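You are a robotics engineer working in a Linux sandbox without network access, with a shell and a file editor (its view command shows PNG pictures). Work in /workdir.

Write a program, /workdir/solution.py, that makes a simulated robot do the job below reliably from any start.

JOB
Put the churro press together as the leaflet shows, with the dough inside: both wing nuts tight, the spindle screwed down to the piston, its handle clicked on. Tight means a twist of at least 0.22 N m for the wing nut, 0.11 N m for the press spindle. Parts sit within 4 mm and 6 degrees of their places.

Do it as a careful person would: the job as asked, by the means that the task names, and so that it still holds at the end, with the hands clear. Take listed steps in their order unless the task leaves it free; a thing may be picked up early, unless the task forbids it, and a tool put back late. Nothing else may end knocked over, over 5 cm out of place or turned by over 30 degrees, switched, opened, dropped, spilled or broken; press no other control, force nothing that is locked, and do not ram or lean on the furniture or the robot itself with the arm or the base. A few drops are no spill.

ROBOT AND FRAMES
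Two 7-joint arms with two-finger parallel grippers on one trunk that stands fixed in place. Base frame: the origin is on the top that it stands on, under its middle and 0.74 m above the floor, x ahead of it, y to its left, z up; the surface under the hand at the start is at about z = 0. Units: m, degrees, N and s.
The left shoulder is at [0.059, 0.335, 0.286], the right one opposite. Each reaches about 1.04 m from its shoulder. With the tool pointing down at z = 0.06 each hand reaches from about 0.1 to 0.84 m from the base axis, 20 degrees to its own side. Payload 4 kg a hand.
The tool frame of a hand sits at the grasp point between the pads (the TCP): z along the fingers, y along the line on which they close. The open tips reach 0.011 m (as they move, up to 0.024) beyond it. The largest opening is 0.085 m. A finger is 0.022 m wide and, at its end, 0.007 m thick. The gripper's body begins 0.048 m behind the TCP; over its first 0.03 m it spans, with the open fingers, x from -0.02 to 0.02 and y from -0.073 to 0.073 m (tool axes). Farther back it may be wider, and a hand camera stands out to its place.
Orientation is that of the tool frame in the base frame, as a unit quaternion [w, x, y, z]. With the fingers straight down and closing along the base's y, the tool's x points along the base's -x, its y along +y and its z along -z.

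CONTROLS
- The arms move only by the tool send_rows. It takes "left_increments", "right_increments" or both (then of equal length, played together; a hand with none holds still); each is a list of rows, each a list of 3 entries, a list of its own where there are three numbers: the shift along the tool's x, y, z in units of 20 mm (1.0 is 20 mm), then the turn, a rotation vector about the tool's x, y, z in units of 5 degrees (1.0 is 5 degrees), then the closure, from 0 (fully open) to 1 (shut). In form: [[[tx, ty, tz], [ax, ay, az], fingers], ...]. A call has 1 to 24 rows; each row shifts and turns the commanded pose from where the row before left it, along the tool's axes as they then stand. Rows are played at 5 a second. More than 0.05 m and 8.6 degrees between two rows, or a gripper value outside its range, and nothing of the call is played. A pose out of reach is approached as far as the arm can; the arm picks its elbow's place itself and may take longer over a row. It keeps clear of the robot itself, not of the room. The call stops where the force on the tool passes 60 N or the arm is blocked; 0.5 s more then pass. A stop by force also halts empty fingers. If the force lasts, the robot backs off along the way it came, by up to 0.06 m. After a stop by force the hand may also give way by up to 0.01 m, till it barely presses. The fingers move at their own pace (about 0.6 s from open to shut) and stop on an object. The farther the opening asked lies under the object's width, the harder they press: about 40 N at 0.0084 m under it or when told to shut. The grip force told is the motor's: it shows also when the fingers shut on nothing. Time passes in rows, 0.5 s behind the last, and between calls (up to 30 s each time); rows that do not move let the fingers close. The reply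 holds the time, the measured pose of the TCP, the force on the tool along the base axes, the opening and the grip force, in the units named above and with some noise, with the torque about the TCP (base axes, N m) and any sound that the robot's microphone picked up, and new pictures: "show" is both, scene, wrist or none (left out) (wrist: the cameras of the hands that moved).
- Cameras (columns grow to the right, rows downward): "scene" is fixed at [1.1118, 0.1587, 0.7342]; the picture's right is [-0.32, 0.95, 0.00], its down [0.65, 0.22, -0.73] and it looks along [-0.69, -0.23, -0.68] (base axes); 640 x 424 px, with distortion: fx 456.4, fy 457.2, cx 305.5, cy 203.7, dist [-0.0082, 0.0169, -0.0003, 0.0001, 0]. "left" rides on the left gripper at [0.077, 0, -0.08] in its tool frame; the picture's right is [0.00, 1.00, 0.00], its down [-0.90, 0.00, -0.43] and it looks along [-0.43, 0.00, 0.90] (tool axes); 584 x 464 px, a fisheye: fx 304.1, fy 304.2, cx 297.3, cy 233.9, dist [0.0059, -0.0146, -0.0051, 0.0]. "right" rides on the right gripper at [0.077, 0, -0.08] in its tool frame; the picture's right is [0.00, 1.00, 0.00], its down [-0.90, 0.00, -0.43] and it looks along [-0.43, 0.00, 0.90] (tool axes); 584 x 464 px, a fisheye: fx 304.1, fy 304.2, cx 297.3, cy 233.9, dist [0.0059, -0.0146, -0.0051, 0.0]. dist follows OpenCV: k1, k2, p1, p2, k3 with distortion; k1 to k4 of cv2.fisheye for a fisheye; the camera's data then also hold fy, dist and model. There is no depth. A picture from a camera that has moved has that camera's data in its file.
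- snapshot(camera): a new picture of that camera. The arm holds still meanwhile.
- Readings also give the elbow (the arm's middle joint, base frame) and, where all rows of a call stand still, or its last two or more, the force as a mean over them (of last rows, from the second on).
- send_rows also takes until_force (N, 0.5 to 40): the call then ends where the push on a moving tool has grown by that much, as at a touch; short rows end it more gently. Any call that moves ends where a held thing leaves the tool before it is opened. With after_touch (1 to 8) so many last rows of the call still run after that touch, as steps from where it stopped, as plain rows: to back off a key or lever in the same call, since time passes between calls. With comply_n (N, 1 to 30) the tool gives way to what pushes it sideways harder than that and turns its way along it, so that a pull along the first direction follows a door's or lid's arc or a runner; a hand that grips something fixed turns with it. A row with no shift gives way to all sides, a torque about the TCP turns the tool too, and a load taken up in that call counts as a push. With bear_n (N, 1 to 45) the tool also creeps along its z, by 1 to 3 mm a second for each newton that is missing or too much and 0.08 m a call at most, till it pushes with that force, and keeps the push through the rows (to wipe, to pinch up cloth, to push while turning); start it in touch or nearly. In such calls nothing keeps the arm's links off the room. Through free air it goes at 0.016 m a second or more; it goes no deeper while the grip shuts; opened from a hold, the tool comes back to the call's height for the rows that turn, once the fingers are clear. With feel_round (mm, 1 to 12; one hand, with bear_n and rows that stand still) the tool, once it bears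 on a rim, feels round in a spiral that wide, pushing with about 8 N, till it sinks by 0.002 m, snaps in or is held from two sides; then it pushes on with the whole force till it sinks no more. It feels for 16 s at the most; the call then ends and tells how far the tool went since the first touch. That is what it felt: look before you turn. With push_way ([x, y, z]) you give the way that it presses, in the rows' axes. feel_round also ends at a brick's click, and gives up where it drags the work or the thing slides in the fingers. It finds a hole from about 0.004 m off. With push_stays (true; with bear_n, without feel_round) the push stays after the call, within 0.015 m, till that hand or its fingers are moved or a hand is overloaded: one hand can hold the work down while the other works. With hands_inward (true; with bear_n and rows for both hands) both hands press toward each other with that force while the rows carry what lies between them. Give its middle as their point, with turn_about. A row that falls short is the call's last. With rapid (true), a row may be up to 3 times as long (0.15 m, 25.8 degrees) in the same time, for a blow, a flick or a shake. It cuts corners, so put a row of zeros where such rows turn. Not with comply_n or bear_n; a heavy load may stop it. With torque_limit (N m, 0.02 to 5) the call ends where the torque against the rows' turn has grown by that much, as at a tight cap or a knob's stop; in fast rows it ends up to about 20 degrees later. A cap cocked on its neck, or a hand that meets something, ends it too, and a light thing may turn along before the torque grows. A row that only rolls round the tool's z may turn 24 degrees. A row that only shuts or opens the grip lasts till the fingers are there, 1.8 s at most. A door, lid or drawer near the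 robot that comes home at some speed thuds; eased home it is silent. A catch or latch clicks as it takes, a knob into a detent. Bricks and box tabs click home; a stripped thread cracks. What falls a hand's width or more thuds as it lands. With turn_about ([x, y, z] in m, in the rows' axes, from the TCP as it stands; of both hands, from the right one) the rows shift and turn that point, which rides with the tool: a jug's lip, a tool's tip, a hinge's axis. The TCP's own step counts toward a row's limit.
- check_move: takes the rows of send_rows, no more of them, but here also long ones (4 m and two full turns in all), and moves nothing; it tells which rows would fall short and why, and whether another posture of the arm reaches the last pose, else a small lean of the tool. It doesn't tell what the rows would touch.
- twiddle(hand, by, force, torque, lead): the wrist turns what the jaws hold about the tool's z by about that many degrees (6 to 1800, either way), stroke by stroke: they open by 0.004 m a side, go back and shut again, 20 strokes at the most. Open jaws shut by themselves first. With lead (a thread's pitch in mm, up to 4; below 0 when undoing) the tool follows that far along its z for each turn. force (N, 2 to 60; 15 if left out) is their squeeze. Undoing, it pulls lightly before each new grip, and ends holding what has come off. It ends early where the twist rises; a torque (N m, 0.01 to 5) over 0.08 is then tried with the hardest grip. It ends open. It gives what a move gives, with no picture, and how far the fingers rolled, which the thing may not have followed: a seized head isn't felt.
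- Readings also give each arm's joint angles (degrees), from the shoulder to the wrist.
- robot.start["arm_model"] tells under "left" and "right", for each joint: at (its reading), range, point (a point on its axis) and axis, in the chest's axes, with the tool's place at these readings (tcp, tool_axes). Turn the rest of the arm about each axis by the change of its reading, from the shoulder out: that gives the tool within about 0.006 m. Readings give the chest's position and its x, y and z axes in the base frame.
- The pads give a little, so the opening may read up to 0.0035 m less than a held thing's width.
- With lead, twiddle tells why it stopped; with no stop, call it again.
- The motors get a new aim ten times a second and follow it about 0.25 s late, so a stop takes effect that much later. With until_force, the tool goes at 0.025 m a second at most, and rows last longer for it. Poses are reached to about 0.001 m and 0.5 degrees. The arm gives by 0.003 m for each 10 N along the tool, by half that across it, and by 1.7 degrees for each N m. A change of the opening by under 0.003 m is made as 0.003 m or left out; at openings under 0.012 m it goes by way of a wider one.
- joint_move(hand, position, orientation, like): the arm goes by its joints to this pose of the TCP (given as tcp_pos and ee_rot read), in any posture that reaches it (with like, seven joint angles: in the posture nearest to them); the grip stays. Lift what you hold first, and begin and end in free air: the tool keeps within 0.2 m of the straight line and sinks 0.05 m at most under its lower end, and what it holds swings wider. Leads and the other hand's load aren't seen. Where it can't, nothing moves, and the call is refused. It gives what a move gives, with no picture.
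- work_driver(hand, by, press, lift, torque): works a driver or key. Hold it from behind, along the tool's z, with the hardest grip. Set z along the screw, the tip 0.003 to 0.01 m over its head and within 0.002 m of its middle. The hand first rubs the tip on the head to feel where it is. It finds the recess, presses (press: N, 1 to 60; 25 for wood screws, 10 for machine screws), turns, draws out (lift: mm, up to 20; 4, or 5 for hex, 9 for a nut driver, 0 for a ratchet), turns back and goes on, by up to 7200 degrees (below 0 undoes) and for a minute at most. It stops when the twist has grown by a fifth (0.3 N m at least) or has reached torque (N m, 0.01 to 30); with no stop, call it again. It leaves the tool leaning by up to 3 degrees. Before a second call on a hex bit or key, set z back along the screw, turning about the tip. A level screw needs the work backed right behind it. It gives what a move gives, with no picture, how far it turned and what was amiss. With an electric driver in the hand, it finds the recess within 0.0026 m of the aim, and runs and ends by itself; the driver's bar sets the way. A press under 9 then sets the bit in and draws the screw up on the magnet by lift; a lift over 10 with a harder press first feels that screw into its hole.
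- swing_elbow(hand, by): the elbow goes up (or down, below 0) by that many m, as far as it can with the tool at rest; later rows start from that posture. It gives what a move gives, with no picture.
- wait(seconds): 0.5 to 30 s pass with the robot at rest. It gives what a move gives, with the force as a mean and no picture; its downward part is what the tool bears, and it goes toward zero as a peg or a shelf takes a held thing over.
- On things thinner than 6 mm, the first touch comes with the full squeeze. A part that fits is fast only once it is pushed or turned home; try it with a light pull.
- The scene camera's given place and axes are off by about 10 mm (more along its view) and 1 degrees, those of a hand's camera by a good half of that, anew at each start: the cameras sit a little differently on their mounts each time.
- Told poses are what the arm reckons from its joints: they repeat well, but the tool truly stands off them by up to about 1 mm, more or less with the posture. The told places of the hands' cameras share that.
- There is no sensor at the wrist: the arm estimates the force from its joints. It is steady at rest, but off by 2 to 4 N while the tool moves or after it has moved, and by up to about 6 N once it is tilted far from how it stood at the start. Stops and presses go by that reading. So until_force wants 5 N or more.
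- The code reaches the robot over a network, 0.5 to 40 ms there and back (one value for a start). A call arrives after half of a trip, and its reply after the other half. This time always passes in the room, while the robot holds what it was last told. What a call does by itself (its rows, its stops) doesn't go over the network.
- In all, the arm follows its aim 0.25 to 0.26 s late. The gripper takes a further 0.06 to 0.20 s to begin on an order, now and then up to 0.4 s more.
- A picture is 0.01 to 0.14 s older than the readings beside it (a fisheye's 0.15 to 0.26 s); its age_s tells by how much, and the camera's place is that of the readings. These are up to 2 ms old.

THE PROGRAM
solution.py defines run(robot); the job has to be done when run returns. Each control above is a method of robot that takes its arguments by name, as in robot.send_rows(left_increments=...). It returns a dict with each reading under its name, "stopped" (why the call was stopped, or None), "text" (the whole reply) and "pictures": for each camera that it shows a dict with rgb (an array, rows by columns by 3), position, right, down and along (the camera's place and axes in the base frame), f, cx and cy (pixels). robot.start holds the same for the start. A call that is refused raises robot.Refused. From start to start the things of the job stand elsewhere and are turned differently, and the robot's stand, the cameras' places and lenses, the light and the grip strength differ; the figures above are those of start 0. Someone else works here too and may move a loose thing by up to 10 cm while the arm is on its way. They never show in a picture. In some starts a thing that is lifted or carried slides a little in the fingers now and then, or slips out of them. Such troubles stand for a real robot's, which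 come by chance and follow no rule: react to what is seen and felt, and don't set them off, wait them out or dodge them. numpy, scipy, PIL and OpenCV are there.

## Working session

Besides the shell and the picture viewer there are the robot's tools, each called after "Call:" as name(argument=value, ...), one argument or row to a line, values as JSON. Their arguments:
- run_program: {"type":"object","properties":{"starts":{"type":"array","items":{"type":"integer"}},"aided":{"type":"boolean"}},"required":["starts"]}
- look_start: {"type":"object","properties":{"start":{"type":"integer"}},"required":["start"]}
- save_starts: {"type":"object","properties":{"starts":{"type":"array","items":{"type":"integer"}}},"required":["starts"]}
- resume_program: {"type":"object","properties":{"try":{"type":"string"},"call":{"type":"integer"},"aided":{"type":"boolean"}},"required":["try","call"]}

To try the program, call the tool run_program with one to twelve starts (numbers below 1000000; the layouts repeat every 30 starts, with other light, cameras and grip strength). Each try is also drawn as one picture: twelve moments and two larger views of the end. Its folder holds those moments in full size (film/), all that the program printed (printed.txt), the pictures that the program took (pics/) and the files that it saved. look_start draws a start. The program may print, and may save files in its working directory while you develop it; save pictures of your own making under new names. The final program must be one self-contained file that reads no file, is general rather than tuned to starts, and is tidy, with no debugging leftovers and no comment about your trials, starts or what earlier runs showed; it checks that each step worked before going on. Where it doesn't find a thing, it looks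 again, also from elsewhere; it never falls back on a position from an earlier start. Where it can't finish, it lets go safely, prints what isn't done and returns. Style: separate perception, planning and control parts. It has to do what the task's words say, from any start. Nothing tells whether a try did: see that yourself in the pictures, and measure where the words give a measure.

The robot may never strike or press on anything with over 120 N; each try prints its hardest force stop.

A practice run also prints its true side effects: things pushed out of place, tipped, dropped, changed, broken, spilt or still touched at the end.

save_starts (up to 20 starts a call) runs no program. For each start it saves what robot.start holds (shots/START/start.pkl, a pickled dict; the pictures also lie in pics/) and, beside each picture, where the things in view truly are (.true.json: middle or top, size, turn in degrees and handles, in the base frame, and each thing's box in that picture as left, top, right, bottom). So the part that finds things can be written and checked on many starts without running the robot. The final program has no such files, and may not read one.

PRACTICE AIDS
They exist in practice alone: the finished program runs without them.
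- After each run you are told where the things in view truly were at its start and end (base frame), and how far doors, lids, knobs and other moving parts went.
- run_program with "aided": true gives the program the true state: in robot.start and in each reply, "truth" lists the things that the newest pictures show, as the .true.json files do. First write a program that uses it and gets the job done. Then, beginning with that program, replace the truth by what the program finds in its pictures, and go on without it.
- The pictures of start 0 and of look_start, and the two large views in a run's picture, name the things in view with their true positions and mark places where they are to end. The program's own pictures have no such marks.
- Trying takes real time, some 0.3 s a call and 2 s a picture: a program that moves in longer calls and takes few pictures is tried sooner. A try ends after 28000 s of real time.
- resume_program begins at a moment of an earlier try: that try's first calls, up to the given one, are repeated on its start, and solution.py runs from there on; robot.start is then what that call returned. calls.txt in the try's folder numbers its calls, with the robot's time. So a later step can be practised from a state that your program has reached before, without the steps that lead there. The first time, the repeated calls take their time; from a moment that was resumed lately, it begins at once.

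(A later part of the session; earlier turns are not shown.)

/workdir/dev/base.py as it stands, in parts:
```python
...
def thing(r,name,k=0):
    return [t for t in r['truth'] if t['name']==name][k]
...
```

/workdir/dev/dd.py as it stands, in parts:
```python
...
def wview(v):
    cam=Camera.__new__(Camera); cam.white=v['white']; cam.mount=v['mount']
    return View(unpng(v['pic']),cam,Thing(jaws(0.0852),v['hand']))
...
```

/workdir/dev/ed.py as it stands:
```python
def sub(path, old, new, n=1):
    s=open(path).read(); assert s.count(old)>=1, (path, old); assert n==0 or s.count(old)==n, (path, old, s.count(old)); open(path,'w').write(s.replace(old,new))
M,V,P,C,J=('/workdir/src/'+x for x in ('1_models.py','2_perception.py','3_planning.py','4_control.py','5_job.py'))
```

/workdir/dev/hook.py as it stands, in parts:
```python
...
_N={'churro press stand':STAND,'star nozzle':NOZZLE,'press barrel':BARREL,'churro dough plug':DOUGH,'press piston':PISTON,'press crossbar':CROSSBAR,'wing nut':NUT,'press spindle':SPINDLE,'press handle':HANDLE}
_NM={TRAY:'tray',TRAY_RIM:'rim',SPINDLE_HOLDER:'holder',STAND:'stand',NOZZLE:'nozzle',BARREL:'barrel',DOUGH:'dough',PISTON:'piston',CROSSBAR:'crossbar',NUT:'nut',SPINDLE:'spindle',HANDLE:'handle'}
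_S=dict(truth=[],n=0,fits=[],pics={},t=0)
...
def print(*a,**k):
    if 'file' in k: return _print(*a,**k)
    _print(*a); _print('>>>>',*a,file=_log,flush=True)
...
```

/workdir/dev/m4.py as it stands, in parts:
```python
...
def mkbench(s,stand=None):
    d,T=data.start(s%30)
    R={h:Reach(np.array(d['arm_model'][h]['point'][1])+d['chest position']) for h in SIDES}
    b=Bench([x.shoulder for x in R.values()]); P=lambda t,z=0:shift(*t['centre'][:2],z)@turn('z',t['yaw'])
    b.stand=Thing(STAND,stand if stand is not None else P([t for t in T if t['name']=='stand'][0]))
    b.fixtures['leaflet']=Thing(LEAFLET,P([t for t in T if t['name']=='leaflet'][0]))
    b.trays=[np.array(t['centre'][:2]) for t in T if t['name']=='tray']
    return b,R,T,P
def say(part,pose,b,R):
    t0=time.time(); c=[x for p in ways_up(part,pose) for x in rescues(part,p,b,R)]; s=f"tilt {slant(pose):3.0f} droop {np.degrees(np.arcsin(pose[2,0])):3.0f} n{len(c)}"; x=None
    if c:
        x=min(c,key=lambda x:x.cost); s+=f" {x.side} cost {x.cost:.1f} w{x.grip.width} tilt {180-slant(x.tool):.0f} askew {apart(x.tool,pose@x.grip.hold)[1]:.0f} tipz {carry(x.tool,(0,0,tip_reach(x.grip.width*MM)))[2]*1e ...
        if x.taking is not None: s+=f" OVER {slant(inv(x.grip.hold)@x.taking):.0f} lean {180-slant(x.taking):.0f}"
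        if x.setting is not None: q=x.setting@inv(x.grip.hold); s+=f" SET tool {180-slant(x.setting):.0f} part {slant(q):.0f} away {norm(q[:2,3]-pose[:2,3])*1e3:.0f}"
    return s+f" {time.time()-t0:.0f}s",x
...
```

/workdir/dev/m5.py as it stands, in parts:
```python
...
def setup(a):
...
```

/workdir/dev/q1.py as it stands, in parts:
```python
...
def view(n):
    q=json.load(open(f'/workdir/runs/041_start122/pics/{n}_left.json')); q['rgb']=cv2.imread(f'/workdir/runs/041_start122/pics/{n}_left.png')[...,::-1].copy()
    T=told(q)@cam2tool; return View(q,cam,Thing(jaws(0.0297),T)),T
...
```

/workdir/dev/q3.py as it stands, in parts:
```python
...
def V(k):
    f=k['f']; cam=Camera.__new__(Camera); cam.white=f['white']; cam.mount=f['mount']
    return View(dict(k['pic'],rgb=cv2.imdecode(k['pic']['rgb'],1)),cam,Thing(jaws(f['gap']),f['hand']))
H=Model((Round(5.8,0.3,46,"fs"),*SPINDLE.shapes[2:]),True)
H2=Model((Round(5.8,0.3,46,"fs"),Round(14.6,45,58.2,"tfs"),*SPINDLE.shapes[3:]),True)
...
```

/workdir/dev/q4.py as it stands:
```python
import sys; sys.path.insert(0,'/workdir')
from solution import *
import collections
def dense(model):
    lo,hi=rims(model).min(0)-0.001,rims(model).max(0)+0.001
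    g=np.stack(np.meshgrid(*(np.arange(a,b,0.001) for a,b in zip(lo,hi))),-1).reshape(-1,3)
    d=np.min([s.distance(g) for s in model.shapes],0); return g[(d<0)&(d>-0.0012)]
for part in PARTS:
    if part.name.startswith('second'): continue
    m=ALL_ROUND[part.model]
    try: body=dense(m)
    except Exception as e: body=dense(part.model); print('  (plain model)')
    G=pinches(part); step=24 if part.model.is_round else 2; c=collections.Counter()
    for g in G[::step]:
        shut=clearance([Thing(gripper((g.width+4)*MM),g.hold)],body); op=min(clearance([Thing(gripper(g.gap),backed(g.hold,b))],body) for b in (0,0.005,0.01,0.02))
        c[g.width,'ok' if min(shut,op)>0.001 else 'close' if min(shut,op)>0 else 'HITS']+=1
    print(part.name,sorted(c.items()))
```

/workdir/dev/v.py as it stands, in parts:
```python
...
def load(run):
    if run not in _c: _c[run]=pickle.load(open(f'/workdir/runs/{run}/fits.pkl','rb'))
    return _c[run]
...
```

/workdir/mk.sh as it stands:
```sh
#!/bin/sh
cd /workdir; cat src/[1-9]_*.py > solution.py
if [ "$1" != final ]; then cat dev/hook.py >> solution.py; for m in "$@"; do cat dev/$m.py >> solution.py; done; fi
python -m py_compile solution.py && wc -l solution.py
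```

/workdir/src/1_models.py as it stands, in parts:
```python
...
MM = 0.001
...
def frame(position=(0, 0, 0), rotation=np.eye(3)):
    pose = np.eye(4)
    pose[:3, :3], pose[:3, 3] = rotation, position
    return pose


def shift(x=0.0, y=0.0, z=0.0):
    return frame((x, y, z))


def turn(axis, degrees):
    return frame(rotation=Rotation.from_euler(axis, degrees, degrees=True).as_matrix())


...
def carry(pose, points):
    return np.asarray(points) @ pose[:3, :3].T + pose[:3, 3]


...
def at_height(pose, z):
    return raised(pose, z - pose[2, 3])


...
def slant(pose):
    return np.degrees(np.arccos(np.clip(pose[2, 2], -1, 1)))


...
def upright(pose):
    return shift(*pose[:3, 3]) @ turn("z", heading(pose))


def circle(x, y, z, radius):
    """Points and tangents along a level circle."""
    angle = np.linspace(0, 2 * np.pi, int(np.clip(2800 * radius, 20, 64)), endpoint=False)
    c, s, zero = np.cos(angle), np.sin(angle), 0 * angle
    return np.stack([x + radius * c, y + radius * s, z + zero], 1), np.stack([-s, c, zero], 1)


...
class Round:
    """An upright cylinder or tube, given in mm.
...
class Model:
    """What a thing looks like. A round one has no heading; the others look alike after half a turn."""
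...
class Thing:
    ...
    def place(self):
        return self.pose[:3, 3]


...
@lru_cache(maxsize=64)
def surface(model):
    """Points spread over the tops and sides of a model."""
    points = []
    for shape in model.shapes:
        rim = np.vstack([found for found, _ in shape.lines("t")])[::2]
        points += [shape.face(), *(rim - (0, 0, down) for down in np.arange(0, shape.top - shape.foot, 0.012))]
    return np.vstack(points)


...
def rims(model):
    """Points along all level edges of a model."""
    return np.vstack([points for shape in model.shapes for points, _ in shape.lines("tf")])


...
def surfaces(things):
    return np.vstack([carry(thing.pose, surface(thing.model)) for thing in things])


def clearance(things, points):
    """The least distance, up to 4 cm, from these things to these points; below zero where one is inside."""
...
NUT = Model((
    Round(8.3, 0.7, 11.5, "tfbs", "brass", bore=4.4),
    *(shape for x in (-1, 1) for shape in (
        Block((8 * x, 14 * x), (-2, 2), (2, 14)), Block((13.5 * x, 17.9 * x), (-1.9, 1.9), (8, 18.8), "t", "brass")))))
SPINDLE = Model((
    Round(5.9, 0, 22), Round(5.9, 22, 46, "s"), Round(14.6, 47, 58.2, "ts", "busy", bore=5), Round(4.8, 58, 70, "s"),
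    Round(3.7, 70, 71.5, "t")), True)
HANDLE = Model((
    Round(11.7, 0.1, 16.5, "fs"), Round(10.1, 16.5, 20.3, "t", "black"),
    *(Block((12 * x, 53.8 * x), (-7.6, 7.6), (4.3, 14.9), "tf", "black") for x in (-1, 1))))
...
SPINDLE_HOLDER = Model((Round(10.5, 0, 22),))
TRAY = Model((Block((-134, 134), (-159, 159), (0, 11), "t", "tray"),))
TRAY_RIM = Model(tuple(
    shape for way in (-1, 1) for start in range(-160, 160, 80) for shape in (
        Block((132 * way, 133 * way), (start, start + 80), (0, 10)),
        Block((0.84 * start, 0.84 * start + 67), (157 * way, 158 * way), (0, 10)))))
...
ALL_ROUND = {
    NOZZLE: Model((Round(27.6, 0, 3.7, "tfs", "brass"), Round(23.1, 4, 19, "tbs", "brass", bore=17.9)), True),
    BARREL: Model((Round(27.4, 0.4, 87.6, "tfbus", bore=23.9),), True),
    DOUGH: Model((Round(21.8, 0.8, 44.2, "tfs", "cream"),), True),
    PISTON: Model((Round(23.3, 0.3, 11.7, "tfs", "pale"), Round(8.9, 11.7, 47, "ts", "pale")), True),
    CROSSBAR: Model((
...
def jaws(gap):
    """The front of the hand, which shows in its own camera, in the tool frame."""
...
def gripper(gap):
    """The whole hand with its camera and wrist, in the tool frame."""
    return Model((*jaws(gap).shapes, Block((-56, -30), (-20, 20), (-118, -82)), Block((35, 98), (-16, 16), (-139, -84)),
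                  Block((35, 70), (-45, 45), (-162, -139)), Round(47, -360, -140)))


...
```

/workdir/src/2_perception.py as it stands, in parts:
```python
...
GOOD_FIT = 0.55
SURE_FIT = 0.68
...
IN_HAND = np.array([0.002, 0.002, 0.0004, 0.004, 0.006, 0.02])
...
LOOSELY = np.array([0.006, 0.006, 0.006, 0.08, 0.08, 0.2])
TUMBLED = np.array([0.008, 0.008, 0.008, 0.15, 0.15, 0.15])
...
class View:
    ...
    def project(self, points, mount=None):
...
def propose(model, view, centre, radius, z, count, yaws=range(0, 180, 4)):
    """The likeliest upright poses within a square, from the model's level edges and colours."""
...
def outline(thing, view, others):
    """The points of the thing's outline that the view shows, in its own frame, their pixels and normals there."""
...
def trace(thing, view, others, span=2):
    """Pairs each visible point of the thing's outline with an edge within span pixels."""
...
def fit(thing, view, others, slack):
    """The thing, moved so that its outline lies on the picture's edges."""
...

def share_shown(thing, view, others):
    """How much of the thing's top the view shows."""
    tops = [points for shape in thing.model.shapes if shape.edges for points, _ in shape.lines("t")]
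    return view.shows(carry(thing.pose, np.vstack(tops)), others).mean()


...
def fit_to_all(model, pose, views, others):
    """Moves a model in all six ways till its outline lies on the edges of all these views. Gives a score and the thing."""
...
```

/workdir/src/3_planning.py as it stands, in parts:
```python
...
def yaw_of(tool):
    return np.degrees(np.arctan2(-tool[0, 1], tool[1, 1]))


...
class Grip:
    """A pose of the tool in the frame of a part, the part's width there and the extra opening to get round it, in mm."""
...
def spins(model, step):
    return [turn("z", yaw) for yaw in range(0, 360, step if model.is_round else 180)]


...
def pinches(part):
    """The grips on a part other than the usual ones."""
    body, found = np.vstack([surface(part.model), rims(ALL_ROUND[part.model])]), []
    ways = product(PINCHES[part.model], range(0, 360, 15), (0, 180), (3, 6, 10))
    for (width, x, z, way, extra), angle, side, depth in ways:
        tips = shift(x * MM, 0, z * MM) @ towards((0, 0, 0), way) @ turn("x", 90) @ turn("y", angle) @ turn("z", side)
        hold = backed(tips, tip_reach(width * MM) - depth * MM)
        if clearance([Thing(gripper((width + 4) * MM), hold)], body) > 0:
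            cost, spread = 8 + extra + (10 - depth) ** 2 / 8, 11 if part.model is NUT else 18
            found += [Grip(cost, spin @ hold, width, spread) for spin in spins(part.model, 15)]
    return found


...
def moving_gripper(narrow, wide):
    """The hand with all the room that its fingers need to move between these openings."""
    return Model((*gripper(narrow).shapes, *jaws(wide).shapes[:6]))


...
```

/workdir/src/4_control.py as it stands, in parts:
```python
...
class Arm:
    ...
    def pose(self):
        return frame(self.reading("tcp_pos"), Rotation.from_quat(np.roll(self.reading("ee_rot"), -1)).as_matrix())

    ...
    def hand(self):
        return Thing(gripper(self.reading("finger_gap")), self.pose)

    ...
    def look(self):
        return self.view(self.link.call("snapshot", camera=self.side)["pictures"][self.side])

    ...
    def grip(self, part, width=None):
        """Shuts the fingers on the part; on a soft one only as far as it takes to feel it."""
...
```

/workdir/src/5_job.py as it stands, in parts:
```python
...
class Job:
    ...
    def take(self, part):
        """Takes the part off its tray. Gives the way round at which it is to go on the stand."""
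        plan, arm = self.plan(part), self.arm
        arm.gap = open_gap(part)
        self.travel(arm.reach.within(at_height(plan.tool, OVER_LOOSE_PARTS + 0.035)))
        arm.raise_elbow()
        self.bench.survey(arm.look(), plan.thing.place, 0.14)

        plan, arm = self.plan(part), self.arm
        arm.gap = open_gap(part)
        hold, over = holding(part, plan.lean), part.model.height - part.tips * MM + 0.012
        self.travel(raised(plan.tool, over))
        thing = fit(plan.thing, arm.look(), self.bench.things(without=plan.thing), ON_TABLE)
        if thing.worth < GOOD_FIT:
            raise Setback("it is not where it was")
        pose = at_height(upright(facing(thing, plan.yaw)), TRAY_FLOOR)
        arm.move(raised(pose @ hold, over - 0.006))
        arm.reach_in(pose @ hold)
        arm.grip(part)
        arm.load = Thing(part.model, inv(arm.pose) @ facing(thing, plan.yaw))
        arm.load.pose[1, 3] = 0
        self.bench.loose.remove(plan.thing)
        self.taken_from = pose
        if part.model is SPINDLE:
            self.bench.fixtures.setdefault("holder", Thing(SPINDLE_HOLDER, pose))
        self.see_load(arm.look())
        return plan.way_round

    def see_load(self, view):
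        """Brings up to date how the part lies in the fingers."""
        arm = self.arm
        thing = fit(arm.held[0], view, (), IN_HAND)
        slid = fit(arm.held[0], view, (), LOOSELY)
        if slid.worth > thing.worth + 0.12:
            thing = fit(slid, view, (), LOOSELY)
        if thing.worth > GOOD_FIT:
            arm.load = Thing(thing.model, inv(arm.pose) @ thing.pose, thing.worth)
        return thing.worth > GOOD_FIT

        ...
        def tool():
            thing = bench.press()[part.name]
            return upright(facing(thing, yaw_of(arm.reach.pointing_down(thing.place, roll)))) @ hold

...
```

```bash
cd /workdir; export OMP_NUM_THREADS=1 OPENBLAS_NUM_THREADS=1; cat > dev/q5.py <<'EOF'
import sys; sys.path.insert(0,'/workdir'); sys.path.insert(0,'/workdir/dev')
from q3 import *
def held(thing,view,mode):
    if mode=='now': model,slack,poses=SPINDLE,IN_HAND,[thing.pose]
    else:
        model,slack={'H':H,'H2':H2}[mode[0]],np.array([0.003,0.003,0.0004,mode[2],mode[2],0]); knob=shift(z=0.051)
        poses=[thing.pose@knob@turn('x',x)@turn('y',y)@inv(knob) for x,y in product((0,-mode[1],mode[1]),repeat=2)]
    firm,slid=(max((fit(Thing(model,p),view,(),s) for p in poses),key=lambda t:t.worth) for s in (slack,LOOSELY))
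    took=slid.worth>firm.worth+0.12
    return (fit(slid,view,(),LOOSELY) if took else firm),took
views={id(k):V(k) for k in K}; out={}
for mode in ['now',('H',2.5,0.02),('H',2.5,0.04),('H2',2.5,0.03)]:
    R=[]; load=None; prev=None
    for k in K:
        f=k['f']; T=f['hand']; first='line_up' not in f['where']
        if first: load=inv(T)@f['guess']; kind=f['where'][:4]; prev=None
        if load is None or (kind=='take' and first and mode!='now'): continue
        t,took=held(Thing(SPINDLE,T@load),views[id(k)],mode)
        if t.worth>GOOD_FIT: load=inv(T)@t.pose
        if first: continue
        P=T@load; tr=f['truth']
        R.append((k['run'],k['n'],kind,took,t.worth,(P[2,3]-tr['foot_top_z'][0])*1e3 if tr else np.nan,slant(P)-tr['tilt'] if tr else np.nan,*((load-prev)[:3,3]*1e3 if prev is not None else [np.nan]*3),*load[:3,3]*1e3)); prev=load
    out[mode]=R
    for kind in('take','retr'):
        A=np.array([r[3:] for r in R if r[2]==kind],float); rms=lambda x:np.sqrt(np.nanmean(x**2,0)).round(2)
        print(mode,kind,len(A),'took',int(A[:,0].sum()),'q %.2f/%.2f'%(np.median(A[:,1]),A[:,1].min()),'ez',rms(A[:,2]),'max',np.nanmax(np.abs(A[:,2])).round(1),'tilt',rms(A[:,3]),'pair',rms(A[:,4:7]),'foot y',rms(A[:,8]),flush=True)
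pickle.dump(out,open('/tmp/res.pkl','wb'))
EOF
time python dev/q5.py
```

```text
now take 91 took 4 q 0.80/0.64 ez 0.99 max 2.1 tilt 0.9 pair [0.39 0.43 0.14] foot y 0.97
now retr 30 took 3 q 0.79/0.59 ez 2.86 max 6.4 tilt 3.06 pair [0.28 0.24 0.16] foot y 1.17
('H', 2.5, 0.02) take 91 took 1 q 0.84/0.71 ez 1.05 max 2.2 tilt 0.7 pair [0.98 0.46 0.14] foot y 0.68
('H', 2.5, 0.02) retr 30 took 2 q 0.84/0.66 ez 2.29 max 5.6 tilt 1.3 pair [1.22 0.28 0.11] foot y 1.65
('H', 2.5, 0.04) take 91 took 1 q 0.83/0.71 ez 1.04 max 2.2 tilt 0.7 pair [1.12 0.33 0.12] foot y 0.66
('H', 2.5, 0.04) retr 30 took 2 q 0.83/0.67 ez 2.43 max 6.0 tilt 1.38 pair [1.57 0.67 1.38] foot y 1.53
('H2', 2.5, 0.03) take 91 took 3 q 0.80/0.69 ez 0.88 max 2.2 tilt 0.64 pair [1.52 0.48 0.12] foot y 0.77
('H2', 2.5, 0.03) retr 30 took 2 q 0.79/0.54 ez 3.11 max 9.8 tilt 1.27 pair [0.56 0.36 0.19] foot y 1.53
real	1m44.024s
user	1m42.863s
sys	0m0.688s
```

```bash
cd /workdir; export OMP_NUM_THREADS=1 OPENBLAS_NUM_THREADS=1; cat > dev/q6.py <<'EOF'
import sys; sys.path.insert(0,'/workdir'); sys.path.insert(0,'/workdir/dev')
from q3 import *
out=pickle.load(open('/tmp/res.pkl','rb')); R=out[('H',2.5,0.02)]; N=out['now']
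idx=[i for i,r in enumerate(R) if r[2]=='take' and abs(r[7])>1.3]
print(len(idx),'of',sum(r[2]=='take' and not np.isnan(r[7]) for r in R))
ims=[]
for i in idx[:6]:
    print(R[i][:2],[np.round(R[j][10:],1) for j in(i-1,i)],'now',[np.round(N[j][10:],1) for j in(i-1,i)],[round(float(R[j][4]),2) for j in (i-1,i)])
    col=[]
    for r in (R[i-1],R[i]):
        k=[k for k in K if k['run']==r[0] and k['n']==r[1]][0]; v=V(k); T=k['f']['hand']
        P=T@frame(np.array(r[10:])*1e-3,(inv(T)@k['f']['guess'])[:3,:3]); im=cv2.resize(v.picture['rgb'],None,fx=6,fy=6,interpolation=cv2.INTER_CUBIC)
        px=outline(Thing(Model(H.shapes[:1],True),P),v,())[1]
        for x,y in px: cv2.circle(im,(int(x*6+2.5),int(y*6+2.5)),1,(255,0,0),-1)
        cx,cy=(v.project(P[:3,3])*6).astype(int); col.append(np.clip(im[cy-170:cy+200,cx-130:cx+130]*1.2,0,255).astype(np.uint8))
    ims.append(np.vstack(col))
cv2.imwrite('/workdir/pics/t.png',np.hstack(ims)[...,::-1])
EOF
python dev/q6.py
```

```text
7 of 44
('028_start54', 304) [array([ 2.5, -0.4, 68. ]), array([ 0.1, -0. , 68. ])] now [array([ 0.3,  1.1, 68.1]), array([ 0.4,  1.1, 68. ])] [0.79, 0.78]
('034_start63', 341) [array([ 2.9, -0.5, 69. ]), array([ 0.6, -0.2, 68.9])] now [array([ 0.3, -1.3, 69. ]), array([ 0.2, -1.1, 69.1])] [0.78, 0.78]
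('035_start74', 405) [array([-0.7,  1.2, 65.8]), array([ 0.9,  1. , 66. ])] now [array([ 3.3,  1.4, 65.9]), array([ 3.2,  1.8, 66.1])] [0.77, 0.76]
('035_start80', 338) [array([-12.9,  -2.1,  71.7]), array([-14.6,  -0. ,  71.2])] now [array([-13.5,  -0.1,  71.7]), array([-13.6,   0.1,  71.7])] [0.85, 0.82]
('035_start82', 346) [array([-0.6,  0.3, 69.4]), array([-2.8,  0. , 69.3])] now [array([-0.7, -1.9, 69.3]), array([-0.7, -1.9, 69.3])] [0.87, 0.9]
('038_start90', 280) [array([-3.4,  0.3, 68.4]), array([-5.2,  0.9, 68.3])] now [array([-5.2,  1.8, 68.3]), array([-5.3,  1.7, 68.4])] [0.87, 0.89]
```

View /workdir/pics/t.png

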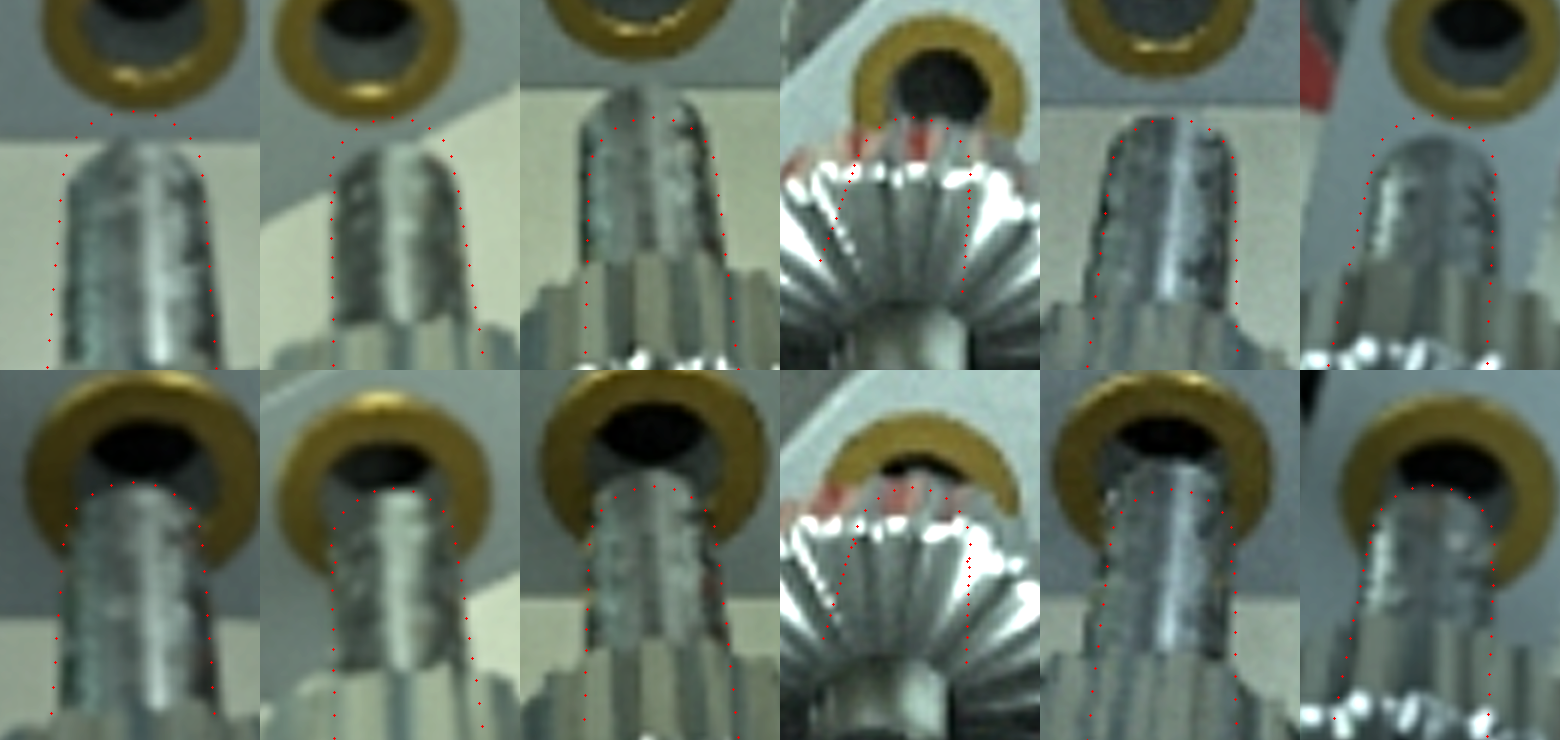

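```bash
cd /workdir; export OMP_NUM_THREADS=1 OPENBLAS_NUM_THREADS=1; python - <<'EOF'
s=open('/workdir/dev/q5.py').read()
a=s.index('def held'); b=s.index('views={')
s=s[:a]+'''HS=Model((Round(5.8,0.3,46,"s"),*SPINDLE.shapes[2:]),True)
def held(thing,view,mode):
    if mode=='now': model,starts=SPINDLE,[(0,thing.pose)]
    else:
        model={'H':H,'HS':HS}[mode[0]]; pads=frame(carry(thing.pose,(0,0,0.051)),view.hand.pose[:3,:3])
        starts=[(mode[2]*abs(y),pads@turn('x',x)@turn('y',y)@inv(pads)@thing.pose) for x,y in product((0,-1.5,1.5,-3,3),mode[1])]
    firm=max(((c,fit(Thing(model,p),view,(),IN_HAND)) for c,p in starts),key=lambda e:e[1].worth-e[0])[1]
    slid=fit(Thing(model,thing.pose),view,(),LOOSELY) if len(mode)<4 or mode=='now' else fit(firm,view,(),LOOSELY)
    took=slid.worth>firm.worth+0.12
    return (fit(slid,view,(),LOOSELY) if took else firm),took
'''+s[b:]
s=s.replace("['now',('H',2.5,0.02),('H',2.5,0.04),('H2',2.5,0.03)]","[('H',(0,),0),('HS',(0,),0),('H',(0,),0,1),('H',(0,-3,3),0.03),('HS',(0,-3,3),0.03)]").replace('res.pkl','res2.pkl')
open('/workdir/dev/q7.py','w').write(s)
EOF
time python dev/q7.py
```

```text
('H', (0,), 0) take 91 took 1 q 0.83/0.67 ez 1.01 max 2.1 tilt 0.4 pair [0.45 0.43 0.35] foot y 0.62
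('H', (0,), 0) retr 30 took 3 q 0.82/0.57 ez 2.23 max 6.3 tilt 2.01 pair [0.9  0.39 0.78] foot y 1.56
('HS', (0,), 0) take 91 took 1 q 0.83/0.72 ez 1.06 max 2.2 tilt 0.57 pair [0.32 0.8  0.12] foot y 0.66
('HS', (0,), 0) retr 30 took 2 q 0.82/0.62 ez 2.91 max 6.3 tilt 2.23 pair [0.41 1.13 0.18] foot y 1.35
('H', (0,), 0, 1) take 91 took 0 q 0.83/0.66 ez 1.01 max 2.1 tilt 0.4 pair [0.39 0.44 0.14] foot y 0.61
('H', (0,), 0, 1) retr 30 took 3 q 0.81/0.53 ez 3.26 max 9.8 tilt 1.95 pair [0.47 0.53 0.2 ] foot y 1.58
('H', (0, -3, 3), 0.03) take 91 took 1 q 0.83/0.67 ez 1.01 max 2.1 tilt 0.4 pair [0.45 0.43 0.35] foot y 0.62
('H', (0, -3, 3), 0.03) retr 30 took 4 q 0.82/0.66 ez 2.23 max 6.0 tilt 1.47 pair [1.53 0.54 0.85] foot y 1.47
('HS', (0, -3, 3), 0.03) take 91 took 1 q 0.83/0.72 ez 1.06 max 2.2 tilt 0.57 pair [0.32 0.8  0.12] foot y 0.66
('HS', (0, -3, 3), 0.03) retr 30 took 2 q 0.82/0.62 ez 2.92 max 6.3 tilt 2.21 pair [0.42 1.13 0.19] foot y 1.35
real	1m14.148s
user	1m12.474s
sys	0m0.739s
```

```bash
cd /workdir/dev; python - <<'EOF'
from ed import *
sub(M,'''def surface(model):
    """Points spread over the tops and sides of a model."""''','''def surface(model, step=0.012):
    """Points spread over the tops and sides of a model."""''')
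sub(M,'np.arange(0, shape.top - shape.foot, 0.012))]','np.arange(0, shape.top - shape.foot, step))]')
sub(M,'''    Round(3.7, 70, 71.5, "t")), True)
''','''    Round(3.7, 70, 71.5, "t")), True)
BARE_SPINDLE = Model((Round(5.8, 0.3, 46, "fs"), *SPINDLE.shapes[2:]), True)    # out of its holder the whole shaft shows
''')
sub(V,'''def share_shown(thing, view, others):''','''def fit_held(thing, view):
    """How a held thing lies in the fingers: much as before, unless it fits clearly better as having slid."""
    model, poses = thing.model, [thing.pose]
    if model is SPINDLE:    # its knurled knob may sit askew between the pads
        knob = frame(carry(thing.pose, (0, 0, 51 * MM)), view.hand.pose[:3, :3])
        model, poses = BARE_SPINDLE, [knob @ turn("x", degrees) @ inv(knob) @ thing.pose for degrees in (0, -1.5, 1.5, -3, 3)]
    firm = max((fit(Thing(model, pose), view, (), IN_HAND) for pose in poses), key=lambda found: found.worth)
    slid = fit(Thing(model, thing.pose), view, (), LOOSELY)
    found = fit(slid, view, (), LOOSELY) if slid.worth > firm.worth + 0.12 else firm
    return Thing(thing.model, found.pose, found.worth)


def share_shown(thing, view, others):''')
sub(J,'''        thing = fit(arm.held[0], view, (), IN_HAND)
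        slid = fit(arm.held[0], view, (), LOOSELY)
        if slid.worth > thing.worth + 0.12:
            thing = fit(slid, view, (), LOOSELY)
''','''        thing = fit_held(arm.held[0], view)
''')
sub(J,'''Thing(SPINDLE_HOLDER, pose))
        self.see_load(arm.look())
''','''Thing(SPINDLE_HOLDER, pose))
        else:
            self.see_load(arm.look())
''')
sub(P,'''    body, found = np.vstack([surface(part.model), rims(ALL_ROUND[part.model])]), []
''','''    body, found = np.vstack([surface(part.model, 3 * MM), rims(ALL_ROUND[part.model])]), []
    spread = 11 if part.model is NUT else 18
''')
sub(P,'''        if clearance([Thing(gripper((width + 4) * MM), hold)], body) > 0:
            cost, spread = 8 + extra + (10 - depth) ** 2 / 8, 11 if part.model is NUT else 18
            found += [Grip(cost, spin @ hold, width, spread) for spin in spins(part.model, 15)]
''','''        if clearance([Thing(moving_gripper((width + 4) * MM, (width + spread) * MM), hold)], body) > 0:
            cost = 8 + extra + (10 - depth) ** 2 / 8
            found += [Grip(cost, spin @ hold, width, spread) for spin in spins(part.model, 15)]
''')
EOF
cd ..; sed -i 's/^_NM={TRAY:/_NM={BARE_SPINDLE:"spindle",TRAY:/' dev/hook.py; sed -i 's/tr=\[t for t in _S\[.truth.\] if _N.get(t\[.name.\]) is m\]; e=/tr=[t for t in _S["truth"] if _N.get(t["name"]) is (SPINDLE if m is BARE_SPINDLE else m)]; e=/' dev/hook.py; ./mk.sh final; export OMP_NUM_THREADS=1 OPENBLAS_NUM_THREADS=1; python dev/q4.py; cat dev/m5.py; sed -n '/^class Bench/,$p' src/2_perception.py
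```

```text
2202 solution.py
nozzle [((55.2, 'ok'), 144)]
barrel [((54.8, 'close'), 4), ((54.8, 'ok'), 110)]
dough [((44.4, 'ok'), 144)]
piston [((17.7, 'ok'), 90), ((46.6, 'ok'), 144)]
crossbar [((14, 'HITS'), 2), ((14, 'ok'), 114), ((29.9, 'ok'), 240)]
  (plain model)
first wing nut [((12.5, 'HITS'), 2), ((12.5, 'close'), 14), ((12.5, 'ok'), 62), ((16.7, 'ok'), 144), ((18.4, 'ok'), 144), ((40.3, 'ok'), 144)]
spindle [((11.7, 'HITS'), 4), ((11.7, 'close'), 12), ((11.7, 'ok'), 310), ((13, 'ok'), 6), ((29.6, 'ok'), 144)]
  (plain model)
handle [((12.5, 'close'), 4), ((12.5, 'ok'), 106), ((16, 'ok'), 112)]
from m4 import *
def setup(a):
    run,i=a.split(':'); r=pickle.load(open(f'/workdir/runs/{run}/kept.pkl','rb'))[int(i)]
    views=[wview(v) for v in r['views']]
    b,R,T,P=mkbench(int(run.split('start')[1]),r['others'][0][1])
    for p,(n,pose) in zip(PARTS,r['others'][1:]):
        if pose[2,3]>0.05: b.fitted[p]=inv(b.stand.pose)@pose
    part=PARTS[len(b.fitted)]; c=carry(r['pose'],middle_of(ALL_ROUND[part.model]))
    b.loose=[Thing(MODELS[NAMES[t['name']]],P(t,0.004)) for t in r['truth'] if NAMES.get(t['name']) in MODELS and t['centre'][2]<0.06 and norm(t['centre']-c)>0.012]
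    b.see_trays(views,c); return r,part,b,R
if __name__=='__main__':
  for a in sys.argv[1:]:
    r,part,b,R=setup(a); pose=r['pose']; fl=max(0,lowest(ALL_ROUND[part.model],pose))
    pk=[(g,c,t) for g in pinches(part) for c,t in pickings(g,pose,fl)]
    ok=[(g,c,t,room_on_way(g,t,b.obstacles())) for g,c,t in sorted(pk,key=lambda e:e[1])[:400:4]]
    print(a,'low %.1f'%(lowest(ALL_ROUND[part.model],pose)*1e3),'pickings',len(pk),'roomy',sum(o[3]>0.003 for o in ok),'of',len(ok),{s:fit_leans(part,b,x) for s,x in R.items()},say(part,pose,b,R)[0],flush=True)
class Bench:
    """What is known of the things on the table."""

    def __init__(self, shoulders):
        self.arm_bases = [Thing(ARM_BASE, shift(*shoulder[:2])) for shoulder in shoulders]
        self.fixtures = {}
        self.stand = None
        self.trays = []
        self.loose = []
        self.fitted = {}

    def parts_on(self, stand):
        """The fitted parts as they would lie on this stand."""
        pose = facing(stand, heading(self.stand.pose))
        return [Thing(part.model, pose @ on_stand) for part, on_stand in self.fitted.items()]

    def press(self):
        """The stand and the parts on it, by name."""
        return {"stand": self.stand, **dict(zip((part.name for part in self.fitted), self.parts_on(self.stand)))}

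    def things(self, without=None):
        return [thing for thing in [*self.press().values(), *self.loose] if thing is not without]

    def obstacles(self):
        return [*self.things(), *self.fixtures.values()]

    def top(self):
        return surfaces(self.press().values())[:, 2].max()

    def resting_places(self):
        """Points on and around the press where a fallen part may have come to rest."""
        low = np.insert(square_grid((0, 0), 2 * TILE, 2 * TILE).reshape(-1, 2), 2, 0.008, 1)
        high = [(x * MM, 0, z) for x in (-STUD, 0, STUD) for z in np.arange(0.065, self.top(), 0.03)]
        return carry(self.stand.pose, [*low, *high])

    def seat(self, part, height):
        """Where the part's foot lies at this height (mm) on the stand, centred on what guides it."""
        guide = self.press()[part.guide].pose
        centre = self.stand.pose if part.guide == "stand" else shift(*guide[:2, 3] - self.stand.place[:2]) @ self.stand.pose
        return centre @ shift(part.x * MM, 0, height * MM)

    def see_stand(self, view, held=()):
        """Brings the stand's pose up to date. Tells whether the view showed it."""
        def fitted(pose):
            stand = Thing(STAND, at_height(upright(facing(Thing(STAND, pose), heading(self.stand.pose))), 0))
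            return fit(stand, view, [*self.parts_on(stand), *held], ON_PRESS)

        stand = fitted(self.stand.pose)
        if stand.worth < 0.7:
            stand = max(stand, *map(fitted, propose(STAND, view, self.stand.place, 0.12, 0, 2)), key=lambda s: s.worth)
        if stand.worth > GOOD_FIT:
            self.stand = stand
        return stand.worth > GOOD_FIT

    def see_part(self, part, view, slack, held=()):
        """Fits a part that is on the stand."""
        press = self.press()
        thing = press.pop(part.name)
        return fit(thing, view, [*press.values(), *held], slack)

    def still_there(self, views, but):
        """The press and those loose parts, but for one kind, that these views show where they were."""
        press = list(self.press().values())
        return press + [thing for thing in self.loose if thing.model is not but
                        and any(fit(thing, view, press, ON_TABLE / 3).worth > SURE_FIT for view in views)]

    def see_trays(self, views, near):
        """Notes the rims of the trays near a place."""
        others = self.things()
        for number, centre in enumerate(self.trays):
            self.fixtures.pop(f"tray {number}", None)
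            if norm(centre - near[:2]) < 0.3:
                fits = [fit_to_all(TRAY, propose(TRAY, view, centre, 0.12, 0, 1)[0], views, others) for view in views]
                tray = max(fits, key=itemgetter(0))[1]
                if tray.worth > SURE_FIT and abs(tray.place[2]) < 6 * MM:
                    self.fixtures[f"tray {number}"] = Thing(TRAY_RIM, at_height(upright(tray.pose), 0))

    def survey(self, view, centre, radius):
        """Brings the loose parts near the centre up to date."""
        wanted = [part.model for part in PARTS if part not in self.fitted]
        press = list(self.press().values())
        unseen = [thing for thing in self.loose
                  if np.abs(thing.place[:2] - centre[:2]).max() > radius or share_shown(thing, view, press) < 0.8]
        found = [thing for model in dict.fromkeys(wanted) for thing in search(model, view, centre, radius, press)]
        self.loose = []
        for thing in sorted(found + unseen, key=lambda t: 0.05 * (t in unseen) - t.worth):
            if thing.model in wanted and clearance([thing], surfaces(self.things())) > -1 * MM:
                wanted.remove(thing.model)
                self.loose.append(thing)
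```

```bash
cd /workdir; export OMP_NUM_THREADS=1 OPENBLAS_NUM_THREADS=1; sed -n '/^def fit_to_all/,/^def /p' src/2_perception.py; cat dev/m4.py; cat > dev/q8.py <<'EOF'
from m4 import *
import glob,solution
rows=[]
for p in sorted(glob.glob('/workdir/runs/03[89]*/kept.pkl')+glob.glob('/workdir/runs/040*/kept.pkl')):
    run=p.split('/')[3]; seen=0
    for i,r in enumerate(pickle.load(open(p,'rb'))):
        if r['kind']!='search' or r['pose'] is None or seen>=2: continue
        views=[wview(v) for v in r['views']]; b,R,T,P=mkbench(int(run.split('start')[1]),r['others'][0][1])
        trays=[t for t in T if 'tray' in t['name']] if isinstance(T,list) else None
        seen+=1; rows.append((run,i,r,views,b,T))
print(len(rows), type(rows[0][5]))
EOF
cd dev; python q8.py
```

```text
def fit_to_all(model, pose, views, others):
    """Moves a model in all six ways till its outline lies on the edges of all these views. Gives a score and the thing."""
    slack = TUMBLED * [1, 1, 1, 1, 1, not model.is_round]
    traces = [trace(fit(Thing(model, pose), view, others, TUMBLED), view, others) for view in views]
    values = np.zeros(6)
    for tolerance in (4, 1, 0.6, 0.6):
        values = solve(lambda v: np.concatenate([t.misses(pose @ nudge(v)) for t in traces]),
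                       np.concatenate([t.weights for t in traces]), slack, values, tolerance)
        thing = Thing(model, pose @ nudge(values))
        traces = [trace(thing, view, others) for view in views]
    hits = np.concatenate([t.hits(thing.pose) for t in traces])
    weights = np.concatenate([lengths(carry(thing.pose, t.points), t.view.eye) for t in traces])
    if len(hits) > 2 * FEWEST_POINTS:
        thing.worth = np.average(hits, weights=weights) - 0.12 * (len(views) == 1)
    return (thing.worth - 0.35) * weights.sum(), thing


def polish(model, pose, views, others):
"""rescue plans for kept search results: run:idx ..."""
from dd import *; import data
NAMES=data.NAMES
def mkbench(s,stand=None):
    d,T=data.start(s%30)
    R={h:Reach(np.array(d['arm_model'][h]['point'][1])+d['chest position']) for h in SIDES}
    b=Bench([x.shoulder for x in R.values()]); P=lambda t,z=0:shift(*t['centre'][:2],z)@turn('z',t['yaw'])
    b.stand=Thing(STAND,stand if stand is not None else P([t for t in T if t['name']=='stand'][0]))
    b.fixtures['leaflet']=Thing(LEAFLET,P([t for t in T if t['name']=='leaflet'][0]))
    b.trays=[np.array(t['centre'][:2]) for t in T if t['name']=='tray']
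    return b,R,T,P
def say(part,pose,b,R):
    t0=time.time(); c=[x for p in ways_up(part,pose) for x in rescues(part,p,b,R)]; s=f"tilt {slant(pose):3.0f} droop {np.degrees(np.arcsin(pose[2,0])):3.0f} n{len(c)}"; x=None
    if c:
        x=min(c,key=lambda x:x.cost); s+=f" {x.side} cost {x.cost:.1f} w{x.grip.width} tilt {180-slant(x.tool):.0f} askew {apart(x.tool,pose@x.grip.hold)[1]:.0f} tipz {carry(x.tool,(0,0,tip_reach(x.grip.width*MM)))[2]*1e3:.0f} room {room_on_way(x.grip,x.tool,b.obstacles())*1e3:.0f}"
        if x.taking is not None: s+=f" OVER {slant(inv(x.grip.hold)@x.taking):.0f} lean {180-slant(x.taking):.0f}"
        if x.setting is not None: q=x.setting@inv(x.grip.hold); s+=f" SET tool {180-slant(x.setting):.0f} part {slant(q):.0f} away {norm(q[:2,3]-pose[:2,3])*1e3:.0f}"
    return s+f" {time.time()-t0:.0f}s",x
if __name__=='__main__':
  for a in sys.argv[1:]:
    run,i=a.split(':'); r=pickle.load(open(f'/workdir/runs/{run}/kept.pkl','rb'))[int(i)]
    views=[wview(v) for v in r['views']]; oth=[Thing(MODELS[n],p) for n,p in r['others']]; model=MODELS[r['model']]
    if r['pose'] is None:
        t=search_fallen(ALL_ROUND[model],views,r['spots'],oth); r['pose']=t.pose; print('found',t.worth)
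    b,R,T,P=mkbench(int(run.split('start')[1]),r['others'][0][1])
    for p,(n,pose) in zip(PARTS,r['others'][1:]):
        if pose[2,3]>0.05: b.fitted[p]=inv(b.stand.pose)@pose
    part=PARTS[len(b.fitted)]; c=carry(r['pose'],middle_of(ALL_ROUND[part.model]))
    b.loose=[Thing(MODELS[NAMES[t['name']]],P(t,0.004)) for t in r['truth'] if NAMES.get(t['name']) in MODELS and t['centre'][2]<0.06 and norm(t['centre']-c)>0.012]
    b.see_trays(views,c)
    print(a,part.name,[k for k in b.fixtures],say(part,r['pose'],b,R)[0],flush=True)
57 <class 'list'>
```

```bash
cd /workdir/dev; export OMP_NUM_THREADS=1 OPENBLAS_NUM_THREADS=1; python - <<'EOF'
from ed import *
sub(V,'''def fit_to_all(model, pose, views, others):
    """Moves a model in all six ways till its outline lies on the edges of all these views. Gives a score and the thing."""
    slack = TUMBLED * [1, 1, 1, 1, 1, not model.is_round]
    traces = [trace(fit(Thing(model, pose), view, others, TUMBLED), view, others) for view in views]
''','''def fit_to_all(model, pose, views, others, slack=TUMBLED):
    """Moves a model till its outline lies on the edges of all these views. Gives a score and the thing."""
    slack = slack * [1, 1, 1, 1, 1, not model.is_round]
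    traces = [trace(fit(Thing(model, pose), view, others, slack), view, others) for view in views]
''')
EOF
cd ..; ./mk.sh final; cd dev; cat >> q8.py <<'EOF'
V={'now':TUMBLED,'flat':np.array([0.012,0.012,0.0015,0.004,0.004,0.05])}
E={k:[] for k in V}
for run,i,r,views,b,T in rows:
    c=r['pose'][:3,3]; others=[Thing(MODELS[n],p) for n,p in r['others']]
    for t in [t for t in T if t['name']=='tray']:
        centre=np.array(t['centre'][:2]); true=shift(*centre)@turn('z',t['yaw'])
        rim=carry(true,surface(TRAY_RIM)); near=rim[np.argsort(norm(rim[:,:2]-c[:2],axis=1))[:6]]
        if norm(near[0,:2]-c[:2])>0.07: continue
        starts=[propose(TRAY,v,centre+(0.008,-0.006),0.12,0,1)[0] for v in views]; line=f'{run} {i} '
        for k,s in V.items():
            tray=max([fit_to_all(TRAY,p,views,others,s) for p in starts],key=itemgetter(0))[1]
            got=at_height(upright(tray.pose),0); own=carry(inv(got),near); own_t=carry(inv(true),near)
            edge=lambda q:np.maximum(np.abs(q[:,0])-0.133,np.abs(q[:,1])-0.158)
            err=(edge(own)-edge(own_t)); ok=tray.worth>SURE_FIT and abs(tray.place[2])<6*MM
            E[k].append((ok,np.abs(err).max()*1e3,err.mean()*1e3)); line+=f'| {k} q{tray.worth:.2f} z{tray.place[2]*1e3:.1f} err {err.mean()*1e3:.1f} '
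        if not all(E[k][-1][0] and E[k][-1][1]<3.5 for k in V): print(line,flush=True)
for k,e in E.items():
    e=np.array(e,float); ok=e[:,0]>0; print(k,len(e),'accepted',ok.sum(),'max err rms %.1f'%np.sqrt((e[ok,1]**2).mean()),'mean %.1f'%e[ok,2].mean())
EOF
time python q8.py
```

```text
2202 solution.py
57 <class 'list'>
039_start1038 2 | now q0.96 z-0.2 err 3.7 | flat q0.96 z-0.2 err 3.7 
now 37 accepted 37 max err rms 1.4 mean 0.6
flat 37 accepted 37 max err rms 1.4 mean 0.4
real	0m30.368s
user	0m29.380s
sys	0m0.558s
```

```bash
cd /workdir/dev; export OMP_NUM_THREADS=1 OPENBLAS_NUM_THREADS=1; python - <<'EOF'
from ed import *
sub(V,'''def fit_to_all(model, pose, views, others, slack=TUMBLED):
    """Moves a model till its outline lies on the edges of all these views. Gives a score and the thing."""
    slack = slack * [1, 1, 1, 1, 1, not model.is_round]
    traces = [trace(fit(Thing(model, pose), view, others, slack), view, others) for view in views]
''','''def fit_to_all(model, pose, views, others):
    """Moves a model in all six ways till its outline lies on the edges of all these views. Gives a score and the thing."""
    slack = TUMBLED * [1, 1, 1, 1, 1, not model.is_round]
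    traces = [trace(fit(Thing(model, pose), view, others, TUMBLED), view, others) for view in views]
''')
EOF
cd ..; ./mk.sh final; cd dev; cat > q9.py <<'EOF'
from m5 import *
run='040_start1056'; Ks=pickle.load(open(f'/workdir/runs/{run}/kept.pkl','rb'))
i=[i for i,r in enumerate(Ks) if r['kind']=='search' and r['model']=='spindle' and r['pose'] is not None][0]
r,part,b,R=setup(f'{run}:{i}'); print(list(b.fixtures),[(t.place*1e3).round(1) for t in b.fixtures.values()])
b.fixtures['holder']=Thing(SPINDLE_HOLDER,shift(0.634,0.287,0.004))
s,x=say(part,r['pose'],b,R); print(s,(x.tool[:3,3]*1e3).round(),yaw_of(x.tool))
v=wview(r['views'][1]); im=cv2.resize(v.picture['rgb'],None,fx=3,fy=3)
def dots(p,c):
    for a in v.project(p)*3+1: cv2.circle(im,tuple(a.astype(int)),1,c,-1)
for k,t in b.fixtures.items():
    if 'tray' in k: dots(surfaces([t]),(255,0,0))
dots(carry(x.tool,rims(Model(jaws(x.grip.gap).shapes[0:4:3]))),(0,255,0)); dots(carry(r['pose'],rims(ALL_ROUND[SPINDLE])),(255,255,0))
cx,cy=(v.project(r['pose'][:3,3])*3).astype(int); cv2.imwrite('/workdir/pics/t.png',im[max(0,cy-350):cy+350,max(0,cx-400):cx+400,::-1])
EOF
python q9.py; grep -n "^def room_between" -A6 ../src/1_models.py; grep -n "^def line\b" -A6 ../src/1_models.py
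```

```text
2202 solution.py
['leaflet', 'tray 0'] [array([277., 261.,   0.]), array([640.7, 182.1,   0. ])]
tilt  78 droop  28 n26 left cost 36.5 w13 tilt 1 askew 12 tipz 27 room 13 OVER 90 lean 0 12s [671. 291.  51.] -155.64802081878096
301:def room_between(some, others):
302-    return min(clearance(some, surfaces(others)), clearance(others, surfaces(some)))
303-
304-
305-STUD = 55
306-STAND = Model((
307-    Block((-85, 85), (-70, 70), (0, 11.6), "tf", "red"),
120:def line(a, b):
121-    """Points and tangents along a straight edge, short of its ends."""
122-    a, way = np.array(a), np.subtract(b, a)
123-    along = np.linspace(0.12, 0.88, int(np.clip(250 * norm(way), 3, 18)))
124-    return a + along[:, None] * way, np.tile(way / norm(way), (len(along), 1))
125-
126-
```

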